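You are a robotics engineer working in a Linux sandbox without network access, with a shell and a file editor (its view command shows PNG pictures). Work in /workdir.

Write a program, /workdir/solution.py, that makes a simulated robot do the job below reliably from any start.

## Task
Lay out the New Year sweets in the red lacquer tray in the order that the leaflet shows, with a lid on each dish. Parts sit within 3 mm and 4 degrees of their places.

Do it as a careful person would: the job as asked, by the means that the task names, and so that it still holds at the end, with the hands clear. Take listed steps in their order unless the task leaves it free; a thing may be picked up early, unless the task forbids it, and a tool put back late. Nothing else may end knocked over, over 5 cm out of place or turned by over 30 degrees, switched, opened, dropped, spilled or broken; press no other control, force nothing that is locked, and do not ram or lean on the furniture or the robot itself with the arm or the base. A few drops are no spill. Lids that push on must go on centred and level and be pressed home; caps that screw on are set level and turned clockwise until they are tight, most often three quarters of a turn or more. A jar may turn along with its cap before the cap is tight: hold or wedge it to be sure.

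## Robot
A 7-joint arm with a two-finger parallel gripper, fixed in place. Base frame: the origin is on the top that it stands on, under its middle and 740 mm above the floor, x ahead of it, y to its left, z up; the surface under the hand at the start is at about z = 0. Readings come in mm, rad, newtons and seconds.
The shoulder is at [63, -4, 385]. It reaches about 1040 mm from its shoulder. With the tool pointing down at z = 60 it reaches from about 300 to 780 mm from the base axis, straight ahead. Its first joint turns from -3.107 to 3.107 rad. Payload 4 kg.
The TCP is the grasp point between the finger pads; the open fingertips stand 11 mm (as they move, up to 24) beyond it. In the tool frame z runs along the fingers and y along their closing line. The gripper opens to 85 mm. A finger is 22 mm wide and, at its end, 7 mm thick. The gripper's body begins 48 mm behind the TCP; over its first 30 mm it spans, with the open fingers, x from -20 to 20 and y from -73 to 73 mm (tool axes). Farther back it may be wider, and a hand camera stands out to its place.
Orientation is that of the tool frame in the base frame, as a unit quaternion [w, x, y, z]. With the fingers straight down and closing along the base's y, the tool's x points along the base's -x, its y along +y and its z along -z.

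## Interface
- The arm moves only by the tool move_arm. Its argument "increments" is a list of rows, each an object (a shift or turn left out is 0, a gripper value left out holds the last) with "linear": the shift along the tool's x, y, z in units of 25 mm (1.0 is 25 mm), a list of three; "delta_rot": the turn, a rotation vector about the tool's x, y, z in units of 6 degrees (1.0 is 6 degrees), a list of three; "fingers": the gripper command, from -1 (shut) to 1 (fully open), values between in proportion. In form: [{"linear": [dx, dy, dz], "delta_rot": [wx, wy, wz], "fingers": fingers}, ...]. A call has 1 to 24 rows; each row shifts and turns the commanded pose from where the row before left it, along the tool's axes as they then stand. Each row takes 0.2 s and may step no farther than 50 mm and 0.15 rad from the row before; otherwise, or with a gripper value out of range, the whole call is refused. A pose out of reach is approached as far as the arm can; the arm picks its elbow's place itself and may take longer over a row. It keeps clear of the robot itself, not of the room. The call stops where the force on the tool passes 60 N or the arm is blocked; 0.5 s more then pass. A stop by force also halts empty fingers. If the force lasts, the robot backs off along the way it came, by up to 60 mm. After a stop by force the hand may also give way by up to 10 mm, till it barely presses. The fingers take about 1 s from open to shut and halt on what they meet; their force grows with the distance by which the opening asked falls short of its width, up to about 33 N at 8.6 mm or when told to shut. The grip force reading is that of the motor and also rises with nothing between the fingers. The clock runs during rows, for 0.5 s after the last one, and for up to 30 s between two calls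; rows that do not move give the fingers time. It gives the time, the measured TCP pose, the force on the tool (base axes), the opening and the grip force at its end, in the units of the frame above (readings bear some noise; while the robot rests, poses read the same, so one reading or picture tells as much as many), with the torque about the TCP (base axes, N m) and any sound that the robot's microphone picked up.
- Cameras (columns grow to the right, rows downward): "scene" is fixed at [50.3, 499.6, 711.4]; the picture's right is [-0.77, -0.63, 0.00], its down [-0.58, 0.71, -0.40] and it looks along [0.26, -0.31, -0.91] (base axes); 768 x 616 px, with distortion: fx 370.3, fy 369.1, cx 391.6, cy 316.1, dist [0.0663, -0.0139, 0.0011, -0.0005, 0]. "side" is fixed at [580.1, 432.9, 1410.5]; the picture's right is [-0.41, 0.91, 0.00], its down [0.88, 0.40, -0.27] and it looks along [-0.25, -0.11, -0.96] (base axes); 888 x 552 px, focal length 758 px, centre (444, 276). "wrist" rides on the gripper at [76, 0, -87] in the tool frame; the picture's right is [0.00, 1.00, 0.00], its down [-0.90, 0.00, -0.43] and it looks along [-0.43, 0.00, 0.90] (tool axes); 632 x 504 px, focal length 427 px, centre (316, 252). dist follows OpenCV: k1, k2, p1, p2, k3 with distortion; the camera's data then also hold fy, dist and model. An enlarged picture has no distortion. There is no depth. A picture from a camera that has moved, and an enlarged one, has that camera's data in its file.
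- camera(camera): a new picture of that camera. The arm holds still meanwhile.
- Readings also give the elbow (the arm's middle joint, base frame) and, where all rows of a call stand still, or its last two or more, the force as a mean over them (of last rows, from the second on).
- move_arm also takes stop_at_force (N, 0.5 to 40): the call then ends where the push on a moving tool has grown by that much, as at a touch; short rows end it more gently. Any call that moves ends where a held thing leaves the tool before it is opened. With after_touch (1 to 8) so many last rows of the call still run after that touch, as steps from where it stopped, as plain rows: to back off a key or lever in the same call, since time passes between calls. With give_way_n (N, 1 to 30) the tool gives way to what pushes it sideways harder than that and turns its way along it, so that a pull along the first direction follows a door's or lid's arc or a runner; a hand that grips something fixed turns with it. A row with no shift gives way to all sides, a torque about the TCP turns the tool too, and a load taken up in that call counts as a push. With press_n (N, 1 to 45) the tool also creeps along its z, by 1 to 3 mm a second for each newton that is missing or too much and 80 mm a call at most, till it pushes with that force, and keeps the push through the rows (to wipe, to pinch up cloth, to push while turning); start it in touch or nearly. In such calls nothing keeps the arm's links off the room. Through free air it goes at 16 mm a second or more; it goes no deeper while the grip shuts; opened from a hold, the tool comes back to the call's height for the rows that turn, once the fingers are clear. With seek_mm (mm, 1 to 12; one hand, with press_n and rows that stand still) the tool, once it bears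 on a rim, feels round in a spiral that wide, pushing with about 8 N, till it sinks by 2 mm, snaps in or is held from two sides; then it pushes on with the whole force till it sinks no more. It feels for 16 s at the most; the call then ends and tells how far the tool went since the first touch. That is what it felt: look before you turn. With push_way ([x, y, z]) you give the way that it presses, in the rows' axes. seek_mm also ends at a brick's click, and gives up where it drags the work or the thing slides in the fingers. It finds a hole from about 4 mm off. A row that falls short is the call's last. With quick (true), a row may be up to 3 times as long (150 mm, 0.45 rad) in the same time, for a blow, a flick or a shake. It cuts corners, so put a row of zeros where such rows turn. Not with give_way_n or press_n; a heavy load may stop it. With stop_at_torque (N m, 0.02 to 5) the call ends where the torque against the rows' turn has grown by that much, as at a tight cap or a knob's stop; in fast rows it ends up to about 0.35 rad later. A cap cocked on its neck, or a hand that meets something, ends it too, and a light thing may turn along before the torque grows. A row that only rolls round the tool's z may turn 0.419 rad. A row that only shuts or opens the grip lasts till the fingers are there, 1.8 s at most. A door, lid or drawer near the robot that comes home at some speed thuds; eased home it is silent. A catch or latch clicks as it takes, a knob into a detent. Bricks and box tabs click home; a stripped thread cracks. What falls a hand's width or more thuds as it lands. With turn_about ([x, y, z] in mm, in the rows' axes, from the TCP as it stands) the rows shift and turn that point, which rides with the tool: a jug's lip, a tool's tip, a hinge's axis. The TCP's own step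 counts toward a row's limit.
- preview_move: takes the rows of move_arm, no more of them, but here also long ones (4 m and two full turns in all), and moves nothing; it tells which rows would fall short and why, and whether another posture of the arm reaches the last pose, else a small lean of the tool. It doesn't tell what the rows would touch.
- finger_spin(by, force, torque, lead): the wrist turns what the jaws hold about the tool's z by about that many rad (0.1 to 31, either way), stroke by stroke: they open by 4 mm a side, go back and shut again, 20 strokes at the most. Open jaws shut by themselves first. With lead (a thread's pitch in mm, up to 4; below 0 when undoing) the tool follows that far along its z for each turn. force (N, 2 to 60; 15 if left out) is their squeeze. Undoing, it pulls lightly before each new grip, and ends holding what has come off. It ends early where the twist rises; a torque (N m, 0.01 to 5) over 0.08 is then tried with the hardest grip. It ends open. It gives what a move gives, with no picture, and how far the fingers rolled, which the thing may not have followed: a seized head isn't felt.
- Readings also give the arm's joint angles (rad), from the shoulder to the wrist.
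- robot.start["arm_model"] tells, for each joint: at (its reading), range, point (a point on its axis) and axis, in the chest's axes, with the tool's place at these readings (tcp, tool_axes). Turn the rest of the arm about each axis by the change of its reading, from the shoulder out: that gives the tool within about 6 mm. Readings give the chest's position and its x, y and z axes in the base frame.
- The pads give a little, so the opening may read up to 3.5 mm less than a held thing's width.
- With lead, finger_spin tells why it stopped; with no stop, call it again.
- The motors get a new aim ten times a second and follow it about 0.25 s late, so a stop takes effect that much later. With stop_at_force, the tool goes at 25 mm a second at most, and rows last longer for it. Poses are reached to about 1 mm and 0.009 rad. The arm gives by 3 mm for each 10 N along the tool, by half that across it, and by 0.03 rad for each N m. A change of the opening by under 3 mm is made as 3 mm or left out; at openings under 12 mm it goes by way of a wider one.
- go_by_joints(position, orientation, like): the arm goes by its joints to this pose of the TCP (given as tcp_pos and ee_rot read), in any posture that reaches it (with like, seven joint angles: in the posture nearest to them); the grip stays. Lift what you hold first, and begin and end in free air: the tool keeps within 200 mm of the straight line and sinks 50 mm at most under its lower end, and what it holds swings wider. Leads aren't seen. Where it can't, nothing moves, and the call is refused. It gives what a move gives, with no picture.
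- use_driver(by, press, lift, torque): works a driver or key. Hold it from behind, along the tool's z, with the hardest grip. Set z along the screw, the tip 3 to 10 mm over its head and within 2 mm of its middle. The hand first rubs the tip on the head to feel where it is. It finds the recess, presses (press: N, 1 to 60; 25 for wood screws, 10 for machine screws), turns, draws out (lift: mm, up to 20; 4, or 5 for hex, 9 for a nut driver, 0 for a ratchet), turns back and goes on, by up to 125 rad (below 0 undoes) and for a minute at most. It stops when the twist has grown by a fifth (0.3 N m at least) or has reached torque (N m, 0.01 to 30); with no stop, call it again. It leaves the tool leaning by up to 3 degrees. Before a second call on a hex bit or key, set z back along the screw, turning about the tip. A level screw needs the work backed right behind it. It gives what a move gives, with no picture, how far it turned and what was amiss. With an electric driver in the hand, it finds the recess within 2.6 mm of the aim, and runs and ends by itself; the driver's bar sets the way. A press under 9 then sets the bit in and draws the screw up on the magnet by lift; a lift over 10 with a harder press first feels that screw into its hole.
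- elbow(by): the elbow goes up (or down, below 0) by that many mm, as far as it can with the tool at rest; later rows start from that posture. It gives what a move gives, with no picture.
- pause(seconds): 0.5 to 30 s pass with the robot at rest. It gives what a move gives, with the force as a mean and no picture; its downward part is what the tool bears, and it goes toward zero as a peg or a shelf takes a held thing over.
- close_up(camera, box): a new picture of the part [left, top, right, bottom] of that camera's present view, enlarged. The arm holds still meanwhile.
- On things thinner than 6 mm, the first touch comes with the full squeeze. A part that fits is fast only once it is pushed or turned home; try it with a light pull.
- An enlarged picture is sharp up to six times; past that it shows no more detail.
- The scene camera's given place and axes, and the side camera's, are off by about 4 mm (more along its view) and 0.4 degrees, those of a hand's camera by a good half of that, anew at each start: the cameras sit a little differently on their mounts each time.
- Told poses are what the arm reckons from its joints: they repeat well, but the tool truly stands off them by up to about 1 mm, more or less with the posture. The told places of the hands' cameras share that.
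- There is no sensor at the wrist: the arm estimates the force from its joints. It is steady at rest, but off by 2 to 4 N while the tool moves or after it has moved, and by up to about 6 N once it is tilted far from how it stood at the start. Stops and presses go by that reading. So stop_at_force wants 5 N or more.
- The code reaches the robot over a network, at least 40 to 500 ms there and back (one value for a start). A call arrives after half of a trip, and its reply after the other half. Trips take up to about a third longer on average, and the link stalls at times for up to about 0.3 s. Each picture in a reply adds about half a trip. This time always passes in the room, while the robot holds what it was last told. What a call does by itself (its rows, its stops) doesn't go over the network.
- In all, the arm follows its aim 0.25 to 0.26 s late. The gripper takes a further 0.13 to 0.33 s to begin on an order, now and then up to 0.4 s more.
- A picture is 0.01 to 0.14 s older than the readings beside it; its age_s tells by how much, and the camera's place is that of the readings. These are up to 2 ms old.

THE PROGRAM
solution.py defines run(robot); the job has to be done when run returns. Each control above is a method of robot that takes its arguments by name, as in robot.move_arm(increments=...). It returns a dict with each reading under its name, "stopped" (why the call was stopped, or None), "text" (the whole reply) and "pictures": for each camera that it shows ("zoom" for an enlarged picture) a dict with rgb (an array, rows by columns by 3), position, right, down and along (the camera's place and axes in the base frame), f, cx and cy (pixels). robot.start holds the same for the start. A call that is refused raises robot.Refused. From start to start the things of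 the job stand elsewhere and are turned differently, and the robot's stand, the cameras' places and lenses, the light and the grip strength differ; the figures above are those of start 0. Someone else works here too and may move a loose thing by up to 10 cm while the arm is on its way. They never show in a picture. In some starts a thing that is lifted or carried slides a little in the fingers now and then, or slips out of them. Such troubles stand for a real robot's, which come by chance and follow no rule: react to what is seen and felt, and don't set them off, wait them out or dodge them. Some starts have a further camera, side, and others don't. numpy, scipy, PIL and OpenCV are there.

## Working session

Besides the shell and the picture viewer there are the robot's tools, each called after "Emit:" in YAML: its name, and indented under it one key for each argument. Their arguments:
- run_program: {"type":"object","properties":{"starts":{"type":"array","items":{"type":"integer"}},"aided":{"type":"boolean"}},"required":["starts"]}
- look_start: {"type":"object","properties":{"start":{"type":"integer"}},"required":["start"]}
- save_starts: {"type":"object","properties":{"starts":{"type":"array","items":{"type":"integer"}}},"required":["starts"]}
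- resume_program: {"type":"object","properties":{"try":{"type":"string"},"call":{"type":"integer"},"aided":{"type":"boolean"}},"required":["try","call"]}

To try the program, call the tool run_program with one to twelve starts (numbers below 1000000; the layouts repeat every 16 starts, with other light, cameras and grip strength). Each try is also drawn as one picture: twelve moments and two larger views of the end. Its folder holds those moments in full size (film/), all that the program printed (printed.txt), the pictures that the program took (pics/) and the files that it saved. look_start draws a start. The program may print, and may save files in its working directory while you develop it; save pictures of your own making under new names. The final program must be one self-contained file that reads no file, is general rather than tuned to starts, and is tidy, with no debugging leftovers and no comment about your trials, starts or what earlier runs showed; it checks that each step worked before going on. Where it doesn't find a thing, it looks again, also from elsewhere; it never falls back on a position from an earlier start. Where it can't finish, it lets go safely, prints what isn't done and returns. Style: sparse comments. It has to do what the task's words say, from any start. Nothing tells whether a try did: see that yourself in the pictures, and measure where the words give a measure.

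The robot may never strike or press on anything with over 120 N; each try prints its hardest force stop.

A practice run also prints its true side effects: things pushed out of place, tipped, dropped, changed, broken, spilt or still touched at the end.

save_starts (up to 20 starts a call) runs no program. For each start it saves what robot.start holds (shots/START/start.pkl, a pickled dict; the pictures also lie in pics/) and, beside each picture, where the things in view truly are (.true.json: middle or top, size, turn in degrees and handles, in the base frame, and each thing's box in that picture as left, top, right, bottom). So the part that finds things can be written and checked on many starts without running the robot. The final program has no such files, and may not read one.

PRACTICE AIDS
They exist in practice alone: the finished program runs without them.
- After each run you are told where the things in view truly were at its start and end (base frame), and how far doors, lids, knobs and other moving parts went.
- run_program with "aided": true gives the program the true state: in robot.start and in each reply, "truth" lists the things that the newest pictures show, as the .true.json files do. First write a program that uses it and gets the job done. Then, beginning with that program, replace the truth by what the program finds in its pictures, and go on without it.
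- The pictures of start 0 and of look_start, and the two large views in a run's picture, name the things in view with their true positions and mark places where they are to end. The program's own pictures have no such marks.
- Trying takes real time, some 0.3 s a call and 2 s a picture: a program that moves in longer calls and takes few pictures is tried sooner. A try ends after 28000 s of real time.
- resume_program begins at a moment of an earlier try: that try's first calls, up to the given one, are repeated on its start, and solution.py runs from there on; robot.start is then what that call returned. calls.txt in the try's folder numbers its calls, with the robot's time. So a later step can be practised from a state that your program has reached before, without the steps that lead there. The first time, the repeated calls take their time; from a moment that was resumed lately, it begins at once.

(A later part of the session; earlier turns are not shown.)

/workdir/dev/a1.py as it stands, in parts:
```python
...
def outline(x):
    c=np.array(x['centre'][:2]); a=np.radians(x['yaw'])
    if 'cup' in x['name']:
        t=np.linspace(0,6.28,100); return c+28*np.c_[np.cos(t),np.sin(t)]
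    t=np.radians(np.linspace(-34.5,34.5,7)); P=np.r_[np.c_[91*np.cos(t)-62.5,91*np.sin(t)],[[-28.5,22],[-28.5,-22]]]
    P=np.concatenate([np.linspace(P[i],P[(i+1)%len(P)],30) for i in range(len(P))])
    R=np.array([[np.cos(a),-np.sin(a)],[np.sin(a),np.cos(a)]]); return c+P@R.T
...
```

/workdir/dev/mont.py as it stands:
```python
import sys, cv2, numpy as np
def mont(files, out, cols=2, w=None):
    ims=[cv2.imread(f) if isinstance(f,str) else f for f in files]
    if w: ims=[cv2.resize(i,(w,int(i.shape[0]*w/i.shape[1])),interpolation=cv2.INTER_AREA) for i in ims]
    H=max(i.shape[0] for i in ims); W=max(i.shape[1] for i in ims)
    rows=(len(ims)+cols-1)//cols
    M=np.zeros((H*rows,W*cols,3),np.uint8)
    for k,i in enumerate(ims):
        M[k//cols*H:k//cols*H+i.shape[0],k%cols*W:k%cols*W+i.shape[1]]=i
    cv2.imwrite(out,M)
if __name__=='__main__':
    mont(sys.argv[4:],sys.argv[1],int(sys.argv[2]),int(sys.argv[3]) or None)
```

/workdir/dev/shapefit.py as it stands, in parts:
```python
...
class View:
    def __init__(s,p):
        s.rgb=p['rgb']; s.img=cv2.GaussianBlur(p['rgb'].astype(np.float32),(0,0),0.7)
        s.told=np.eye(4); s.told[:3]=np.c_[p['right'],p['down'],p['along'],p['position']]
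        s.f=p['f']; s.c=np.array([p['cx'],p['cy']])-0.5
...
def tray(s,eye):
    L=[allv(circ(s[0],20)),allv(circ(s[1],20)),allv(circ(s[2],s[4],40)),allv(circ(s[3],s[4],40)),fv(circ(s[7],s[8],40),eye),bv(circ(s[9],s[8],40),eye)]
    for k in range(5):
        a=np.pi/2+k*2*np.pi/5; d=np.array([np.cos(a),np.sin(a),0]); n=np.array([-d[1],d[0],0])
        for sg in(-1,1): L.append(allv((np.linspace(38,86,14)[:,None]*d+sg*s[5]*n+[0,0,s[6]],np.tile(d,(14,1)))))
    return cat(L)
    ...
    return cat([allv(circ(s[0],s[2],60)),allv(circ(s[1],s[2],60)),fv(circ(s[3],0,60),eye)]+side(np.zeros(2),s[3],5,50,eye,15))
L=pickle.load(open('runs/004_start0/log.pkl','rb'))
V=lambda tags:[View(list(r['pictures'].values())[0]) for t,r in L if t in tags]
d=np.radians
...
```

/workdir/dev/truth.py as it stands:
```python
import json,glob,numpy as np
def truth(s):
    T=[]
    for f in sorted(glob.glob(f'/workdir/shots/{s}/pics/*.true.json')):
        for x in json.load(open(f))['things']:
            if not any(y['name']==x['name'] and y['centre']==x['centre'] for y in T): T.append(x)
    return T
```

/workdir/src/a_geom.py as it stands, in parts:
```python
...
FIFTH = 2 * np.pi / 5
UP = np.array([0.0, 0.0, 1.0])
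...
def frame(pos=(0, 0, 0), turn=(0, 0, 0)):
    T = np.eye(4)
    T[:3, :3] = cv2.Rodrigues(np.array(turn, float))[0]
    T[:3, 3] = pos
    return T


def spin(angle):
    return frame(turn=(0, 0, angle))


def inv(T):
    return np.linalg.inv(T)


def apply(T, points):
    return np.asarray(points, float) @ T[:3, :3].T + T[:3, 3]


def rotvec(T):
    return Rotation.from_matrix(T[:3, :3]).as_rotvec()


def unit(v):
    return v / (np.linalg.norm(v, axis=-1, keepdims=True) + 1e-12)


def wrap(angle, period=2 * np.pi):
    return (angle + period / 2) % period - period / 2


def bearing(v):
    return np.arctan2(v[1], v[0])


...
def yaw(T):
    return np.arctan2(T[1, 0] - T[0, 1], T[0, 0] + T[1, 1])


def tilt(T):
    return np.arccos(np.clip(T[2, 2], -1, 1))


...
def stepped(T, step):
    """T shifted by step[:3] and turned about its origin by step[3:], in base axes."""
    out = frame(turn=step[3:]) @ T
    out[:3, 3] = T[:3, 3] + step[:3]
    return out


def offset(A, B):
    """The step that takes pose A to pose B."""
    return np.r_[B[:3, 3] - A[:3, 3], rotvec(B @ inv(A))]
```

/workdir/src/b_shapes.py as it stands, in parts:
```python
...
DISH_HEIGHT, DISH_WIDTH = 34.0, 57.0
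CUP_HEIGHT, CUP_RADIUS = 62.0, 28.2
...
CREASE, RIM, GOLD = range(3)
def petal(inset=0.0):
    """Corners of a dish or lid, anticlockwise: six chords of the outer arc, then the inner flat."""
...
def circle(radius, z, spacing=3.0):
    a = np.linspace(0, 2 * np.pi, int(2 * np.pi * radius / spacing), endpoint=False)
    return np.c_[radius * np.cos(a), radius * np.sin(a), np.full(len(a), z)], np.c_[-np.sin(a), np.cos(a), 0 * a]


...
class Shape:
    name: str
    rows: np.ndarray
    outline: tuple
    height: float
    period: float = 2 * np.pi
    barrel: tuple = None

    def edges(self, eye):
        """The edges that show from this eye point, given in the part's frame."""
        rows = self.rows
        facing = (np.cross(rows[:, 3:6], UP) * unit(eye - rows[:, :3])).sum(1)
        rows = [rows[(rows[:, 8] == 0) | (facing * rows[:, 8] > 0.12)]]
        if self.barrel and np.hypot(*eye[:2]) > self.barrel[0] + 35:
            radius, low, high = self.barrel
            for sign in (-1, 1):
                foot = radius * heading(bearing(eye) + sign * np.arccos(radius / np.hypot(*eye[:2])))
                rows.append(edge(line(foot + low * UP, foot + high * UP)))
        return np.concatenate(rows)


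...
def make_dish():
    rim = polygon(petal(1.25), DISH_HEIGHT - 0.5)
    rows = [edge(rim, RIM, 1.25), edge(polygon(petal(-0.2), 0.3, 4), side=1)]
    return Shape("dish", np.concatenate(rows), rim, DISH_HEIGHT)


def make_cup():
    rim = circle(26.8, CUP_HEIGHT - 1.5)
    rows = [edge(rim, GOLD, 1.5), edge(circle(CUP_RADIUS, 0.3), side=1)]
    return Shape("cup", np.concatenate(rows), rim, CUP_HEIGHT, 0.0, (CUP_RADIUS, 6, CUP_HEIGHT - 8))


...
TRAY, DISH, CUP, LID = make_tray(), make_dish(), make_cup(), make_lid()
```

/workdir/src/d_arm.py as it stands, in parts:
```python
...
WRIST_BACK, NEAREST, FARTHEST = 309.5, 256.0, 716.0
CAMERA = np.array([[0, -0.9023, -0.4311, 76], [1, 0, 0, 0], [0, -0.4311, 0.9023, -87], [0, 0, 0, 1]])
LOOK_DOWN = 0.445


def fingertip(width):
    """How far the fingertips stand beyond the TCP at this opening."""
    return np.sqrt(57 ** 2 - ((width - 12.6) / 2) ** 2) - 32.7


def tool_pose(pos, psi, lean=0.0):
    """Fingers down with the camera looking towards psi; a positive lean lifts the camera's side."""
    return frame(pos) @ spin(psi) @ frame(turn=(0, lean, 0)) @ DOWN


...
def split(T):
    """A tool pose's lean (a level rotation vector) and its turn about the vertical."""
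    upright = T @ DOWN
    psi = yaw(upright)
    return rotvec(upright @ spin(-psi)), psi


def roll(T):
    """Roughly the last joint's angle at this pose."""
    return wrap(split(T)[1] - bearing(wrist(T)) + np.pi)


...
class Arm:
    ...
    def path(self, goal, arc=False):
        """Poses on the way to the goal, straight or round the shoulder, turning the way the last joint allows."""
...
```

```bash
cd /workdir; grep -c . runs/006*/out.txt; grep -v None runs/006*/out.txt | cut -c1-200; cut -c1-150 runs/006_start31/out.txt | sed 's/  */ /g'
```

```text
runs/006_start17/out.txt:31
runs/006_start18/out.txt:29
runs/006_start19/out.txt:32
runs/006_start22/out.txt:31
runs/006_start24/out.txt:30
runs/006_start26/out.txt:31
runs/006_start31/out.txt:29
[ 97. 450. 375.] None [-0.4 0.1 0. 0.002 -0. 0. ] [ 1.36 0.38 -0.19 1.5 0.07 1.27 1.59] 1.65 57 1.4
[106. 429. 369.] None [-0.236 -0.351 -0.058 0.003 0.003 0.001] [ 1.01 0.43 -0.23 1.55 -0.34 1.33 1.99] 1.94 82 3.0
[289. 365. 369.] None [ 0.825 0.056 -0.058 -0.001 -0.002 0.002] [ 0.68 0.42 -0.05 1.55 -0.4 1.36 2.05] 1.94 82 5.1
[426. 228. 369.] None [-0.286 0.152 0.342 -0.002 0.002 0. ] [ 0.35 0.42 0.13 1.55 -0.47 1.38 2.11] 1.94 82 7.1
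[489. 44. 369.] None [-1.576 -0.893 -0.258 0.006 0.001 -0.003] [ 0.01 0.42 0.31 1.56 -0.53 1.42 2.17] 1.94 82 9.2
[ 462. -156. 369.] None [-0.504 0.607 0.242 0.002 -0.001 0.003] [-0.34 0.44 0.49 1.57 -0.59 1.46 2.24] 1.94 82 11.3
[ 336. -331. 369.] None [-0.097 -0.146 0.442 -0.002 -0.004 -0.001] [-0.72 0.46 0.67 1.57 -0.65 1.5 2.3 ] 1.94 82 13.4
 elbow [-0.836, 0.433, 0.496, 1.567, -0.592, 1.452, 2.234] [ 0.381 0.371 0.288 -0.001 -0.002 0.001] 14.7 None
[ 119. -427. 369.] None [ 0.066 0.68 0.642 -0. -0.001 0.002] [-1.29 0.46 0.66 1.57 -0.65 1.5 2.29] 1.94 82 16.9
 elbow [-1.41, 0.431, 0.469, 1.566, -0.579, 1.449, 2.224] [-0.087 0.236 0.328 -0.003 0.003 0.001] 18.1 None
[295. 245. 370.] None [ 1.653 -0.19 -1.1 -0.002 0.003 -0.005] [ 0.07 0.27 -0.46 1.81 -0.31 1.27 2.04] 2.01 -5 23.8
[214. 224. 160.] None [ 0.288 -0.519 -0.5 0. 0.002 -0.003] [ 0.76 0.44 -0.26 2.39 0.33 0.34 1.58] 1.92 30 25.9
[254. 237. 160.] None [ 0.188 0.435 -0.3 0.001 -0.002 0.001] [ 1.09 0.47 0.27 2.3 -0.32 0.4 0.33] 0.0 65 30.6
[249. 196. 160.] None [-0.428 0.736 0.1 0.003 0.001 -0.001] [ 1.42 0.53 0.83 2.42 -0.87 0.51 -0.97] -1.92 30 34.5
 elbow [1.183, 0.454, 0.504, 2.414, -0.599, 0.387, -1.272] [ 0.114 -0.353 -0.18 0.002 0. 0.001] 36.1 None
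[171. 603. 127.] None [-0.4 -0.4 -1.4 -0.002 0.001 0.005] [ 1.6 1.03 0.46 1.18 -0.46 1.03 -1.76] -2.05 101 39.2
[142. 424. 153.] None [-0.7 -0.8 0. -0.003 -0.005 0.001] [ 1.75 0.69 0.54 1.91 -0.53 0.69 -1.91] -2.4 188 41.3
 elbow [1.702, 0.679, 0.471, 1.902, -0.464, 0.672, -1.97] [-0.24 0.34 0.4 -0.004 -0.004 0. ] 42.4 None
[236. 474. 127.] None [ 0.1 0.1 -0.4 -0.001 -0.001 0. ] [ 1.07 0.83 -0.24 1.63 0.27 0.72 0.07] 0.29 209 47.2
[341. 612. 127.] None [-0.6 -0.1 -0.7 0.001 0.002 0. ] [ 1.23 1.15 0.27 0.83 -0.26 1.19 -1.59] -1.72 41 51.1
[348. 506. 127.] None [ 0.5 0.5 1. 0.006 -0. 0.001] [ 1.11 0.93 0.12 1.33 -0.13 0.89 -0.97] -1.07 132 52.9
[378. 404. 127.] None [-0.3 -0.3 -0.7 0.003 -0. -0.001] [ 0.73 0.84 -0.29 1.6 0.31 0.74 0.36] 0.61 200 56.1
[383. 24. 116.] None [-0.2 0.9 0. 0.001 -0.002 0.001] [ 0.46 0.66 0.53 2.28 -0.88 0.41 -1.51] -2.4 71 63.2
 elbow [0.374, 0.635, 0.41, 2.279, -0.747, 0.356, -1.644] [ 0.06 0.18 0. 0. -0.001 0.005] 64.4 None
[194. -4. 116.] None [ 0.2 -1. 0.4 -0.002 -0. -0.001] [ 0.86 0.82 0.7 2.48 -0.56 0.52 -2.09] -2.79 7 66.4
 elbow [0.658, 0.744, 0.415, 2.477, -0.178, 0.435, -2.531] [ 0.64 0.3 -0.02 0.001 0.001 0.001] 68.2 None
[311. -93. 116.] None [-0.3 0.6 0. -0.004 -0.001 -0. ] [-0.3 0.57 0.06 2.45 -0.27 0.12 -2.13] -2.4 15 71.0
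[193. -92. 116.] None [ 1.2 0.2 0.5 -0.004 0.003 -0.003] [ 0.05 0.7 0.47 2.47 -0.27 0.4 -2.37] -2.71 8 73.5
[ 285. -184. 116.] None [-0.1 0.2 -0.8 -0. 0. 0.006] [-0.59 0.59 0.13 2.38 -0.39 0.19 -2. ] -2.4 38 75.2
```

```bash
cd /workdir; python3 - <<'EOF'
s=open('src/b_shapes.py').read()
s=s.replace('''    period: float = 2 * np.pi
    barrel: tuple = None
''','''    period: float = 2 * np.pi
    barrel: tuple = None
    walls: np.ndarray = None

    def hides(self, points, eye):
        """Which points lie behind this part's body, all given in the part's frame."""
        out = unit(np.roll(self.walls, -1, 0) - self.walls)[:, ::-1] * (1, -1)
        normals = np.r_[np.c_[out, 0 * out[:, 0]], [UP, -UP]]
        room = np.r_[(out * self.walls).sum(1) + 1, self.height + 1, 0] - points @ normals.T
        rate = (eye - points) @ normals.T + 1e-9
        enter = np.where(rate < 0, room / rate, 0).max(1)
        leave = np.where(rate > 0, room / rate, 1).min(1)
        return np.maximum(enter, 0) < leave
''')
s=s.replace('rim, DISH_HEIGHT)','rim, DISH_HEIGHT, walls=petal())')
s=s.replace('''    return Shape("cup", np.concatenate(rows), rim, CUP_HEIGHT, 0.0, (CUP_RADIUS, 6, CUP_HEIGHT - 8))''','''    walls = circle(CUP_RADIUS, 0, 11)[0][:, :2]
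    return Shape("cup", np.concatenate(rows), rim, CUP_HEIGHT, 0.0, (CUP_RADIUS, 6, CUP_HEIGHT - 8), walls)''')
open('src/b_shapes.py','w').write(s)
s=open('src/d_arm.py').read()
i=s.index('CAMERA = '); j=s.index('def tool_pose')
s=s[:i]+'LOOK_DOWN = 0.445\n\n\n'+s[j:]
open('src/d_arm.py','w').write(s)
EOF
cat > src/c_vision.py <<'EOF'

# ---------------------------------------------------------------- seeing

CAMERA = np.array([[0, -0.9023, -0.4311, 75.8], [1, 0, 0, 0], [0, -0.4311, 0.9023, -86.9], [0, 0, 0, 1]])


def fingertip(width):
    """How far the fingertips stand beyond the TCP at this opening."""
    return np.sqrt(57 ** 2 - ((width - 12.6) / 2) ** 2) - 32.7


def finger_blocks(width):
    """Corners of convex blocks that cover the fingers, in the tool frame."""
    w, tip = width / 2, fingertip(width)
    pad = list(product((-11, 11), (w, w + 7.5), (tip - 38, tip)))
    back = list(product((-8, 8), (w + 7, w + 14), (tip - 38, tip - 6)))
    links = list(product((-15, 15), (w + 1, w + 19), (tip - 37,))) + list(product((-20, 20), (0.5 * w, w + 45), (tip - 66,)))
    knuckle = list(product((-14, 14), (w + 14, w + 42), (tip - 66, tip - 41)))
    return [np.array(block) * (1, side, 1) for block in (pad, back, links, knuckle) for side in (-1, 1)]


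def lookup(image, uv):
    uv = uv.astype(np.float32)
    return cv2.remap(image, uv[..., 0], uv[..., 1], cv2.INTER_LINEAR)


def yellowness(rgb):
    return (rgb[..., 1] - rgb[..., 2]) / (rgb[..., 1] + rgb[..., 2] + 30)


@dataclass
class Match:
    """Edge points of a part against a picture: the misses in mm and how they change with the poses."""
    miss: np.ndarray
    weight: np.ndarray
    by_part: np.ndarray
    by_camera: np.ndarray
    hit: np.ndarray
    share: float


class View:
    """A picture of the hand's camera; mount is that camera's deviation from its told place."""

    def __init__(self, picture, width, mount):
        self.rgb = picture["rgb"]
        self.image = cv2.GaussianBlur(self.rgb.astype(np.float32), (0, 0), 0.6)
        self.f, self.centre = picture["f"], np.array([picture["cx"], picture["cy"]]) - 0.5
        axes = Rotation.from_matrix(np.c_[picture["right"], picture["down"], picture["along"]])
        self.told = frame(picture["position"], axes.as_rotvec())
        self.tool = self.told @ inv(CAMERA)
        self.mount = mount
        self.free = np.zeros(self.rgb.shape[:2], np.uint8)
        self.free[3:-3, 3:-3] = 1
        for block in finger_blocks(width):
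            hull = cv2.convexHull(self.project(apply(self.tool, block)).round().astype(np.int32))
            cv2.fillConvexPoly(self.free, hull, 0)
        self.free = cv2.erode(self.free, np.ones((7, 7), np.uint8))

    @property
    def pose(self):
        return self.told @ self.mount

    @property
    def eye(self):
        return self.pose[:3, 3]

    def project(self, points):
        c = apply(inv(self.pose), points)
        return self.f * c[..., :2] / np.maximum(c[..., 2:], 5) + self.centre

    def rays(self, uv):
        return unit(np.c_[(uv - self.centre) / self.f, np.ones(len(uv))]) @ self.pose[:3, :3].T

    def shows(self, points):
        return lookup(self.free, self.project(points)[None])[0] > 0

    def colours(self, points):
        return lookup(self.image, self.project(points)[None])[0][self.shows(points)]

    def match(self, shape, pose, spread, others=()):
        """Looks across each edge of the part for the likeliest picture edge within a few times spread."""
        rows = shape.edges(apply(inv(pose), self.eye))
        points = apply(pose, rows[:, :3])
        seen = self.shows(points)
        for body, at in others:
            seen &= ~body.hides(apply(inv(at), points), apply(inv(at), self.eye))
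        if seen.sum() < 12:
            return None
        rows, points = rows[seen], points[seen]
        way, kind = rows[:, 3:6] @ pose[:3, :3].T, rows[:, 6]
        local = apply(inv(self.pose), points)
        scale = self.f / local[:, 2]
        uv = self.project(points)
        along = unit(self.project(points + way) - uv)
        across = along[:, ::-1] * (-1, 1)
        flat = np.abs(((self.project(points + np.cross(way, pose[:3, 2])) - uv) * across).sum(1))
        half = np.hypot(rows[:, 7] * np.where(kind == RIM, flat, scale), 0.6) * (kind != CREASE)

        reach = int(max(2.5 * spread, 3.0) * scale.mean()) + 2
        steps = np.arange(-reach, reach + 1.0)

        def profile(shift):
            at = uv[:, None] + across[:, None] * (steps + np.reshape(shift, (-1, 1)))[..., None]
            return sum(lookup(self.image, at + k * along[:, None]) for k in (-1.5, 0, 1.5)) / 3

        left, right = (np.linalg.norm(profile(s * half + 0.8) - profile(s * half - 0.8), axis=2) for s in (-1, 1))
        slope = np.sqrt((left + 4) * (right + 4)) - 4
        strength = slope / (slope + 20)
        if (kind == GOLD).any():
            beside = np.maximum(yellowness(profile(half + 1.5)), yellowness(profile(-half - 1.5)))
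            gilt = np.clip(0.6 + 5 * (yellowness(profile(0)) - beside), 0.3, 1.2)
            strength *= np.where(kind[:, None] == GOLD, gilt, 1)
        peak = np.zeros(slope.shape, bool)
        peak[:, 1:-1] = (slope[:, 1:-1] > slope[:, :-2]) & (slope[:, 1:-1] >= slope[:, 2:])
        mm = steps / scale[:, None]
        window = np.exp(-0.5 * (mm / max(spread, 0.8 / scale.mean())) ** 2)
        k, i = np.clip((strength * peak * window).argmax(1), 1, len(steps) - 2), np.arange(len(uv))
        a, b, c = (np.log(slope[i, k + d] + 4) for d in (-1, 0, 1))
        miss = (steps[k] + np.clip(0.5 * (a - c) / np.minimum(a - 2 * b + c, -1e-6), -0.5, 0.5)) / scale
        weight = strength[i, k] * peak[i, k]
        rival = (strength * (np.abs(mm) < 3)).max(1)
        hit = np.clip(weight / np.maximum(rival, 0.3), 0, 1) * (np.abs(miss) < 0.35 + 0.5 / scale)

        pull = np.c_[across, -(across * local[:, :2]).sum(1) / local[:, 2]]
        world = pull @ self.pose[:3, :3].T
        return Match(miss, weight / (0.4 + 0.8 / scale) ** 2, np.c_[world, np.cross(points - pose[:3, 3], world)],
                     -np.c_[pull, np.cross(local, pull)], hit, seen.mean())


def robust_step(jacobian, miss, weight, spread, drift, sigmas):
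    """Least squares step with outliers damped, held to a prior that lies drift away."""
    step = np.zeros(jacobian.shape[1])
    stiff = 1 / np.asarray(sigmas, float) ** 2
    for width in (2.0, 1.0, 0.7):
        w = weight / (1 + ((miss - jacobian @ step) / (width * spread)) ** 2) ** 2
        step = np.linalg.solve(jacobian.T @ (jacobian * w[:, None]) + np.diag(stiff), jacobian.T @ (w * miss) + stiff * drift)
    return step


@dataclass
class Fit:
    pose: np.ndarray
    score: float = 0.0
    share: float = 0.0


def fit(shape, start, views, spread, sigmas, prior=None, others=()):
    """Draws a part's edges onto those in the views. sigmas tell how far it may stray from prior."""
    pose, prior = start, start if prior is None else prior
    spreads = [spread]
    while spreads[-1] > 0.5:
        spreads.append(max(0.5, spreads[-1] * 0.7))
    for s in [spread] + spreads + [0.5, None]:
        found = [m for m in (v.match(shape, pose, s or 0.5, others) for v in views) if m]
        if not found:
            return Fit(pose)
        if s:
            stacked = (np.concatenate([getattr(m, key) for m in found]) for key in ("by_part", "miss", "weight"))
            pose = stepped(pose, robust_step(*stacked, s, offset(pose, prior), sigmas))
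    return Fit(pose, np.concatenate([m.hit for m in found]).mean(), max(m.share for m in found))


def calibrate(pose, views, mount):
    """Finds the camera's true mount (changed in place) and the tray's pose from views all round the tray."""
    sigmas = np.r_[[3.0] * 3, [0.005] * 3, 50, 50, 0.3, 0.001, 0.001, 1]
    level = frame(pose[:3, 3] * (1, 1, 0)) @ spin(yaw(pose))
    for s in (4, 3, 2, 2, 1.4, 1, 0.7, 0.5, 0.5):
        found = [m for m in (v.match(TRAY, pose, s) for v in views) if m]
        jacobian = np.concatenate([np.c_[m.by_camera, m.by_part] for m in found])
        miss, weight = (np.concatenate([getattr(m, key) for m in found]) for key in ("miss", "weight"))
        step = robust_step(jacobian, miss, weight / 20, s, np.r_[-offset(np.eye(4), mount), offset(pose, level)], sigmas)
        mount[:] = mount @ frame(step[:3], step[3:6])
        pose = stepped(pose, step[6:])
    return Fit(pose, np.concatenate([m.hit for m in found]).mean(), 1.0)


def top_view(view, centre, half, z, pitch):
    """The picture as it would look from straight above on the level z, with its mask and its grid."""
    axis = np.arange(-half, half + pitch / 2, pitch)
    x, y = np.meshgrid(axis + centre[0], axis + centre[1], indexing="ij")
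    grid = np.dstack([x, y, np.full(x.shape, z)])
    uv = view.project(grid)
    blur = 0.4 * pitch * view.f / np.linalg.norm(view.eye - (*centre[:2], z))
    return lookup(cv2.GaussianBlur(view.image, (0, 0), max(blur, 0.3)), uv), lookup(view.free, uv) > 0, grid


def search(view, shape, foot, centre, half, count, pitch=1.5):
    """Level poses near centre, with the underside at foot, at which the part's outline fits the picture best."""
    points, ways = shape.outline
    size = int(np.abs(points[:, :2]).max() * 1.1 / pitch) + 2
    image, free, grid = top_view(view, centre, half + size * pitch, foot + points[:, 2].mean(), pitch)
    slope = cv2.Sobel(image, cv2.CV_32F, 0, 1) + 1j * cv2.Sobel(image, cv2.CV_32F, 1, 0)
    tensor = (slope ** 2).sum(2) / 64
    power = np.sqrt(np.abs(tensor))
    n = fft.next_fast_len(len(image))
    spectrum = fft.fft2(ndimage.gaussian_filter(free * tensor / (power * (power + 8) + 1e-6), 0.8).astype(np.complex64), (n, n))
    best, best_angle = np.zeros((n, n), np.float32), np.zeros((n, n))
    for angle in np.arange(0, shape.period + 1e-3, 2.2 * pitch / (size * pitch)):
        cells = np.round(apply(spin(angle), points)[:, :2] / pitch).astype(int)
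        stencil = np.zeros((n, n), np.complex64)
        np.add.at(stencil, tuple(cells.T), -np.exp(2j * (bearing(ways.T) + angle)) / len(points))
        score = fft.ifft2(spectrum * fft.fft2(stencil).conj()).real
        best_angle[score > best] = angle
        best = np.maximum(best, score)
    inner = slice(size, len(image) - size)
    best, best_angle, grid = best[inner, inner], best_angle[inner, inner], grid[inner, inner]
    peaks = np.argwhere(best == ndimage.maximum_filter(best, int(14 / pitch)))
    peaks = sorted(map(tuple, peaks), key=lambda p: -best[p])[:count]
    return [Fit(frame((*grid[p][:2], foot)) @ spin(best_angle[p]), best[p]) for p in peaks]

EOF
cat > dev/vlib.py <<'EOF'
import sys, pickle, glob, time
sys.path.insert(0,'/workdir/dev')
from mont import mont
from truth import truth
exec(''.join(open('/workdir/src/'+f).read() for f in ('a_geom.py','b_shapes.py','c_vision.py','d_arm.py')))
np.set_printoptions(precision=2,suppress=True,linewidth=200)
RUNS=sorted(glob.glob('/workdir/runs/006_start*'))+['/workdir/runs/005_start4']
def shape_of(n): return TRAY if 'lacq' in n else CUP if 'cup' in n else LID if n.endswith('lid') else DISH if n.endswith('dish') else None
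def load(run):
    L=pickle.load(open(run+'/log.pkl','rb')); M=np.eye(4); T={}
    for t,r in L:
        for x in r['truth']:
            if shape_of(x['name']): T[(x['name'],*x['centre'][:2])]=x
    return [(t,View(r['pictures']['wrist'],r['width'],M)) for t,r in L],list(T.values()),M
def tpose(x): return frame(np.array(x['centre'])-UP*shape_of(x['name']).height/2)@spin(np.radians(x['yaw']))
def perr(T,x):
    sh=shape_of(x['name']); c=apply(T,UP*sh.height/2)
    return np.r_[c-x['centre'],np.degrees(wrap(yaw(T)-np.radians(x['yaw']),sh.period)) if sh.period else 0,np.degrees(tilt(T))-x['tilt']]
def draw(v,items,im=None,col=(255,0,0)):
    im=v.rgb[:,:,::-1].copy() if im is None else im
    for sh,T in items:
        rows=sh.edges(apply(inv(T),v.eye)); P=apply(T,rows[:,:3])
        for p,ok in zip(v.project(P),v.shows(P)):
            if np.abs(p).max()<3000: cv2.circle(im,tuple(int(a*16) for a in p),12,col if ok else (0,255,0),-1,cv2.LINE_AA,4)
    return im
EOF
cat > dev/t1.py <<'EOF'
from vlib import *
ims=[]
for run in RUNS:
    V,T,M=load(run)
    tr=[x for x in T if 'lacq' in x['name']][0]
    t0=time.time()
    f=calibrate(tpose(tr)@spin(np.pi/2+FIFTH/2),[v for t,v in V if t=='tray'],M)
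    print(run[-7:],'mount',M[:3,3],np.degrees(rotvec(M)),'tray',perr(f.pose@spin(-np.pi/2-FIFTH/2),tr),round(f.score,2),round(time.time()-t0,2))
    for t,v in V:
        if t in('tray','survey'): continue
        x=[x for x in T if t.startswith(x['name']) and abs(x['centre'][0]-int(t.split()[-2]))+abs(x['centre'][1]-int(t.split()[-1]))<4][0]
        sh=shape_of(x['name']); t0=time.time()
        f=fit(sh,tpose(x),[v],4,[30,30,8,.2,.2,.5])
        e=perr(f.pose,x); bad=np.abs(e).max()>1.6 or f.score<.7
        if bad or run.endswith('17'): print('   ',t.split()[0],x['tilt'],e,round(f.score,2),round(f.share,2),round(time.time()-t0,2),'BAD'*int(bad))
        if bad: 
            im=draw(v,[(sh,f.pose)]); im[cv2.morphologyEx(v.free,cv2.MORPH_GRADIENT,np.ones((2,2)))>0]=(0,0,255); ims.append(im[80:,100:532])
if ims: mont(ims[:6],'/workdir/dev/v.png',3)
EOF
cd dev; python3 t1.py
```

```text
Traceback (most recent call last):
  File "/workdir/dev/t1.py", line 4, in <module>
    V,T,M=load(run)
          ~~~~^^^^^
  File "/workdir/dev/vlib.py", line 14, in load
    return [(t,View(r['pictures']['wrist'],r['width'],M)) for t,r in L],list(T.values()),M
                                           ~^^^^^^^^^
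KeyError: 'width'
```

```bash
cd /workdir/dev; python3 -c "
import pickle
L=pickle.load(open('/workdir/runs/005_start4/log.pkl','rb')); print(L[0][1].keys())"; sed -i "s/r\['width'\],M/85.1,M/" vlib.py; python3 t1.py
```

```text
dict_keys(['stopped', 'text', 'taken', 'truth', 'pictures'])
start17 mount [-1.22  2.67 -4.72] [-0.13 -0.04  0.01] tray [ 0.54 -0.96 -0.05 -0.27  0.  ] 0.65 0.09
    white 0 [ 0.04 -1.01 -1.95 -0.24  1.01] 0.93 1.0 0.01 BAD
    green 0 [ 0.29 -1.41 -1.88  0.38  1.03] 1.0 1.0 0.01 BAD
    gold 0 [ 0.98 -0.13 -3.12  0.    0.3 ] 0.83 1.0 0.02 BAD
    orange 0 [ 0.78 -0.57 -2.19  0.22  0.29] 1.0 1.0 0.01 BAD
    blue 0 [ 0.64 -0.14 -2.71  0.42  0.19] 1.0 1.0 0.01 BAD
    yellow 0 [ 0.69 -1.23 -2.44  0.17  0.67] 1.0 1.0 0.01 BAD
    clear 10 [ 0.73 -0.23 -3.18  0.25  0.24] 0.95 1.0 0.02 BAD
    clear 0 [-0.38 -0.61 -1.34  0.2   1.91] 0.94 1.0 0.02 BAD
    clear 0 [ 0.02 -1.1  -1.62  0.22  0.9 ] 0.99 1.0 0.02 BAD
    clear 0 [ 0.06 -0.8  -1.54  0.3   0.47] 0.95 1.0 0.02 
    clear 0 [ 0.15 -0.91 -1.42  0.21  0.7 ] 0.91 1.0 0.02 
start18 mount [ 2.01 -0.69 -1.2 ] [0.   0.09 0.01] tray [-0.38  0.11 -0.01 -0.    0.  ] 0.72 0.09
    white 0 [-0.72 -0.6  -1.76 -0.17  0.44] 0.99 1.0 0.01 BAD
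    gold 15 [-0.74  0.11 -2.21  0.    0.15] 0.85 1.0 0.02 BAD
    orange 10 [-0.81  0.32 -2.95 -2.5  -1.24] 0.84 1.0 0.01 BAD
    blue 0 [-0.63  0.06 -1.73  0.18  0.2 ] 1.0 1.0 0.01 BAD
start19 mount [ 0.49 -0.1   1.58] [-0.    0.02  0.  ] tray [1.2  0.63 0.01 0.95 0.  ] 0.68 0.09
    gold 0 [ 0.49 -0.31 -6.85  0.    3.13] 0.66 1.0 0.02 BAD
    clear 0 [ 1.11 -0.12 -2.85  0.08  4.46] 0.77 1.0 0.02 BAD
    clear 0 [ 0.7  -0.49 -1.19 -0.13  3.56] 0.88 1.0 0.02 BAD
start22 mount [ 2.2  -0.66 -2.71] [0.01 0.11 0.01] tray [ 0.29 -0.17 -0.02 -0.9   0.  ] 0.66 0.08
    green 0 [ 0.12  0.87 -0.57 -0.23  1.6 ] 0.97 1.0 0.01 BAD
    gold 0 [ 0.11  0.7  -1.71  0.    0.17] 0.86 1.0 0.02 BAD
    clear 0 [-0.27  0.62 -4.   -0.    6.47] 0.86 1.0 0.01 BAD
start24 mount [-0.02  0.77 -0.65] [-0.05 -0.   -0.  ] tray [-0.3  -0.45 -0.01 -0.11  0.  ] 0.62 0.08
    gold 15 [ 0.26  1.43 -2.04  0.    0.31] 0.82 1.0 0.02 BAD
    clear 0 [ 0.74  1.01 -3.29  0.32  0.72] 0.74 1.0 0.02 BAD
    clear 0 [-0.4   0.21 -2.56 -0.78  5.83] 0.78 1.0 0.02 BAD
    clear 0 [-0.58 -0.13 -0.42  0.31  2.08] 0.91 1.0 0.02 BAD
start26 mount [-0.85 -0.65 -0.82] [ 0.   -0.03  0.  ] tray [-0.32  0.17 -0.    0.37  0.  ] 0.65 0.08
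    clear 0 [ 0.17 -0.89 -1.91  0.44  0.65] 0.98 1.0 0.02 BAD
    clear 0 [ 0.06 -0.32  0.44 -0.72  1.66] 0.89 1.0 0.02 BAD
start31 mount [-1.04  0.66 -0.38] [-0.05 -0.04 -0.  ] tray [-0.36  0.02 -0.01  0.99  0.  ] 0.66 0.09
    white 0 [-1.91  1.05 -0.7  -0.28  0.56] 0.92 1.0 0.01 BAD
    gold 16 [ 0.26  0.69 -4.1   0.   -2.75] 0.64 1.0 0.02 BAD
    clear 0 [-0.09  0.98 -1.96  0.01  1.44] 0.82 1.0 0.02 BAD
_start4 mount [-0.74  0.87 -3.09] [-0.05 -0.03 -0.  ] tray [ 0.42 -0.03 -0.03  0.03  0.  ] 0.66 0.08
    white 16 [ 1.1   0.35 -3.14 -0.26 -0.29] 1.0 1.0 0.01 BAD
    green 9 [ 0.87  0.4  -2.62 -0.02  0.89] 1.0 1.0 0.01 BAD
    gold 0 [ 0.16  0.74 -3.05  0.    0.29] 0.84 1.0 0.02 BAD
    orange 15 [ 0.11  0.27 -3.38 -0.04  0.02] 1.0 1.0 0.01 BAD
    blue 0 [-0.21 -0.89 -2.66  0.12  0.88] 1.0 1.0 0.01 BAD
    yellow 0 [ 0.1   0.04 -2.89 -0.28  0.6 ] 1.0 1.0 0.01 BAD
    clear 11 [-0.66  0.99 -2.42 -0.48 -0.8 ] 1.0 1.0 0.02 BAD
    clear 0 [-0.68  0.56 -2.16 -0.37  0.79] 0.99 1.0 0.02 BAD
    clear 0 [-0.93  0.63 -1.74 -0.53  0.46] 0.99 1.0 0.02 BAD
    clear 0 [-0.19  1.9  -1.81 -0.14  1.35] 1.0 1.0 0.02 BAD
```

```bash
cd /workdir/dev; sed -i "s|^exec(''.join(open('/workdir/src/'+f).read() for f in \(.*\)))$|exec(''.join(open('/workdir/src/'+f).read() for f in \1).replace('        pull = np.c_','        self.rows, self.str = rows, weight\\\\n        pull = np.c_'))|" vlib.py; grep exec vlib.py; cat > t2.py <<'EOF'
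from vlib import *
import scipy.sparse as sp
G=[(TRAY,19.5),(TRAY,13.0),(TRAY,12.9),(DISH,33.5),(DISH,.3),(CUP,60.5),(CUP,.3),(LID,6.5),(LID,20.2)]
for sh in (TRAY,DISH,CUP,LID): 
    g=np.full(len(sh.rows),-1.)
    for k,(s,z) in enumerate(G):
        if s is sh: g[np.abs(sh.rows[:,2]-z)<.01]=k
    sh.rows=np.c_[sh.rows,g]
_edge=edge
def edge(*a,**k):
    r=_edge(*a,**k); return np.c_[r,np.full(len(r),-1.)]
import vlib; vlib.edge=edge
D=[]
for run in RUNS:
    V,T,M=load(run); obs=[]
    for x in T:
        sh=shape_of(x['name'])
        if x['tilt']: continue
        P=tpose(x); P[2,3]=0 if sh is TRAY else 8
        if sh is TRAY: P=P@spin(np.pi/2+FIFTH/2)
        vs=[v for t,v in V if v.shows(apply(P,sh.outline[0])).mean()>.8]
        obs.append([sh,P,vs])
    D.append((M,obs))
NS=2*len(G); tot=np.zeros(NS)
for it,s in enumerate([3,2,2,1.5,1,1,.7,.7,.5,.5,.5,.5]):
    n=NS+sum(6+6*len(o) for M,o in D); H=np.zeros((n,n)); b=np.zeros(n); k=NS; hits=[[] for _ in G]
    for M,obs in D:
        km=k; k+=6; w=1/np.r_[[2.2]*3,[.004]*3]**2; H[km:k,km:k]+=np.diag(w); b[km:k]-=w*offset(np.eye(4),M)
        for sh,P,vs in obs:
            H[k:k+6,k:k+6]+=np.diag(1/np.r_[50,50,.02,1e-4,1e-4,1 if sh.period else .001]**2)
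            for v in vs:
                m=v.match(sh,P,s)
                if not m: continue
                J=np.zeros((len(m.miss),NS+12)); J[:,NS:NS+6]=m.by_camera; J[:,NS+6:]=m.by_part
                out=np.cross(v.rows[:,3:6],UP)@P[:3,:3].T
                for g in range(len(G)):
                    q=v.rows[:,9]==g
                    J[q,2*g]=(m.by_part[q,:3]*out[q]).sum(1); J[q,2*g+1]=m.by_part[q,2]; hits[g]+=list(m.hit[q])
                w=m.weight/(1+(m.miss/s)**2)**2/10; h=J.T@(J*w[:,None]); bb=J.T@(w*m.miss)
                # each view has its own small shift
                Js=m.by_part[:,:3]; A=np.linalg.inv(Js.T@(Js*w[:,None])+np.eye(3)/.4**2); C=J.T@(Js*w[:,None])
                h-=C@A@C.T; bb-=C@A@(Js.T@(w*m.miss))
                idx=np.r_[np.arange(NS),km+np.arange(6),k+np.arange(6)]; H[np.ix_(idx,idx)]+=h; b[idx]+=bb
            k+=6
    H[:NS,:NS]+=np.eye(NS)*(1 if it>1 else 1e4); H[4,4]+=1e6
    x=np.linalg.solve(H,b); k=NS; tot+=x[:NS]
    for g,(sh,z) in enumerate(G):
        q=sh.rows[:,9]==g; sh.rows[q,:3]+=np.cross(sh.rows[q,3:6],UP)*x[2*g]+UP*x[2*g+1]
    for M,obs in D:
        M[:]=M@frame(x[k:k+3],x[k+3:k+6]); k+=6
        for o in obs: o[1]=stepped(o[1],x[k:k+6]); k+=6
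for g,(sh,z) in enumerate(G): print(sh.name,z,tot[2*g:2*g+2],round(np.mean(hits[g]),2))
for M,obs in D: print(M[:3,3],np.degrees(rotvec(M)))
pickle.dump([(M,[(o[0].name,o[1]) for o in obs]) for M,obs in D],open('ba.pkl','wb'))
for g,(sh,z) in enumerate(G):
    q=sh.rows[:,9]==g; h0=sh.rows[q,7][0]
    if not h0: continue
    r=[]
    for h in h0+np.array([-.6,-.3,0,.3,.6]):
        sh.rows[q,7]=h; a=[]
        for M,obs in D:
            for s,P,vs in obs:
                if s is sh:
                    for v in vs:
                        if v.eye[2]<300 and v.match(sh,P,.5): a+=list(v.str[v.rows[:,9]==g])
        r.append(np.mean(a))
    sh.rows[q,7]=h0; print(sh.name,z,h0,np.array(r)*100)
EOF
python3 t2.py
```

```text
exec(''.join(open('/workdir/src/'+f).read() for f in ('a_geom.py','b_shapes.py','c_vision.py','d_arm.py')).replace('        pull = np.c_','        self.rows, self.str = rows, weight\n        pull = np.c_'))
tray 19.5 [-0.71  0.33] 0.93
tray 13.0 [-0.44  3.74] 0.75
tray 12.9 [-0.    2.65] 0.74
dish 33.5 [-0.4  -0.42] 0.98
dish 0.3 [-0.37 -0.29] 0.89
cup 60.5 [-0.41 -0.46] 0.72
cup 0.3 [-0.34  0.12] 0.82
lid 6.5 [-0.28  0.53] 0.82
lid 20.2 [-0.52  0.6 ] 0.75
[-0.83  3.52 -4.18] [-0.07 -0.13 -0.03]
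[ 2.86  0.13 -0.03] [ 0.08 -0.09  0.04]
[ 0.71 -0.73  3.25] [-0.15 -0.04  0.09]
[ 1.78 -0.98 -1.25] [-0.07  0.17  0.11]
[0.27 1.03 0.72] [-0.04 -0.02 -0.11]
[-1.06 -1.24  0.57] [-0.15  0.04 -0.04]
[-1.14 -0.19  1.21] [-0.26 -0.03  0.05]
[-1.47  1.64 -2.56] [-0.15  0.1   0.03]
tray 19.5 1.7 [73.44 81.52 83.35 80.8  74.43]
tray 13.0 1.6 [39.49 52.16 62.12 63.42 64.11]
tray 12.9 1.1 [41.96 45.29 59.38 73.45 77.98]
dish 33.5 1.25 [59.76 69.09 72.68 71.   64.7 ]
cup 60.5 1.5 [33.84 44.17 50.05 49.07 47.31]
lid 6.5 1.0 [54.75 66.2  69.57 67.88 57.85]
```

```bash
cd /workdir/dev; cat > t3.py <<'EOF'
from vlib import *
L=pickle.load(open('/workdir/runs/004_start0/log.pkl','rb')); M=np.eye(4)
V=[View(list(r['pictures'].values())[0],85,M) for t,r in L if t in('tray','trayz')]
V[-1].free[:]=1
for zi,zr in [(13,12.9),(14.5,14),(16,15),(16.7,15.5),(18,17)]:
    R=TRAY.rows.copy(); R0=TRAY.rows
    R[R0[:,2]==13,2]=zi; R[R0[:,2]==12.9,2]=zr; q=R0[:,2]==19.5; R[q,:2]*=96.8/97.5; R[q,2]=19.8; q=R0[:,2]==13;  R[q,:2]*=30.9/31.3; R[q,7]=1.7; R[R0[:,2]==12.9,7]=1.3
    TRAY.rows=R; M[:]=np.eye(4)
    f=calibrate(frame([307,270,0])@spin(np.radians(-97+90+36)),V[:5],M)
    print(zi,zr,f.score,M[:3,3],[round(fit(TRAY,f.pose,[v],1,[1,1,1,.001,.001,.01]).score,2) for v in V])
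    if zi==16.7: im=draw(V[-1],[(TRAY,fit(TRAY,f.pose,[V[-2]],1,[1,1,1,.001,.001,.01]).pose)])
    TRAY.rows=R0
V,T,M=load(RUNS[2]); v=[v for t,v in V if t=='tray'][0]
mont([im,cv2.resize(v.rgb[60:312,160:476,::-1],None,fx=2,fy=2,interpolation=cv2.INTER_CUBIC)],'v.png',2)
EOF
python3 t3.py
```

```text
13 12.9 0.63241065 [ 0.87 -0.81 -0.29] [np.float32(0.67), np.float32(0.66), np.float32(0.73), np.float32(0.74), np.float32(0.65), np.float32(0.43)]
14.5 14 0.6474578 [ 0.93 -0.67 -0.3 ] [np.float32(0.69), np.float32(0.75), np.float32(0.73), np.float32(0.68), np.float32(0.58), np.float32(0.44)]
16 15 0.7531096 [ 1.   -1.25 -0.23] [np.float32(0.82), np.float32(0.86), np.float32(0.86), np.float32(0.72), np.float32(0.55), np.float32(0.59)]
16.7 15.5 0.77709234 [ 1.05 -1.07 -0.28] [np.float32(0.81), np.float32(0.89), np.float32(0.85), np.float32(0.71), np.float32(0.57), np.float32(0.59)]
18 17 0.77758425 [ 1.11 -0.39 -0.34] [np.float32(0.81), np.float32(0.87), np.float32(0.86), np.float32(0.71), np.float32(0.68), np.float32(0.64)]
```

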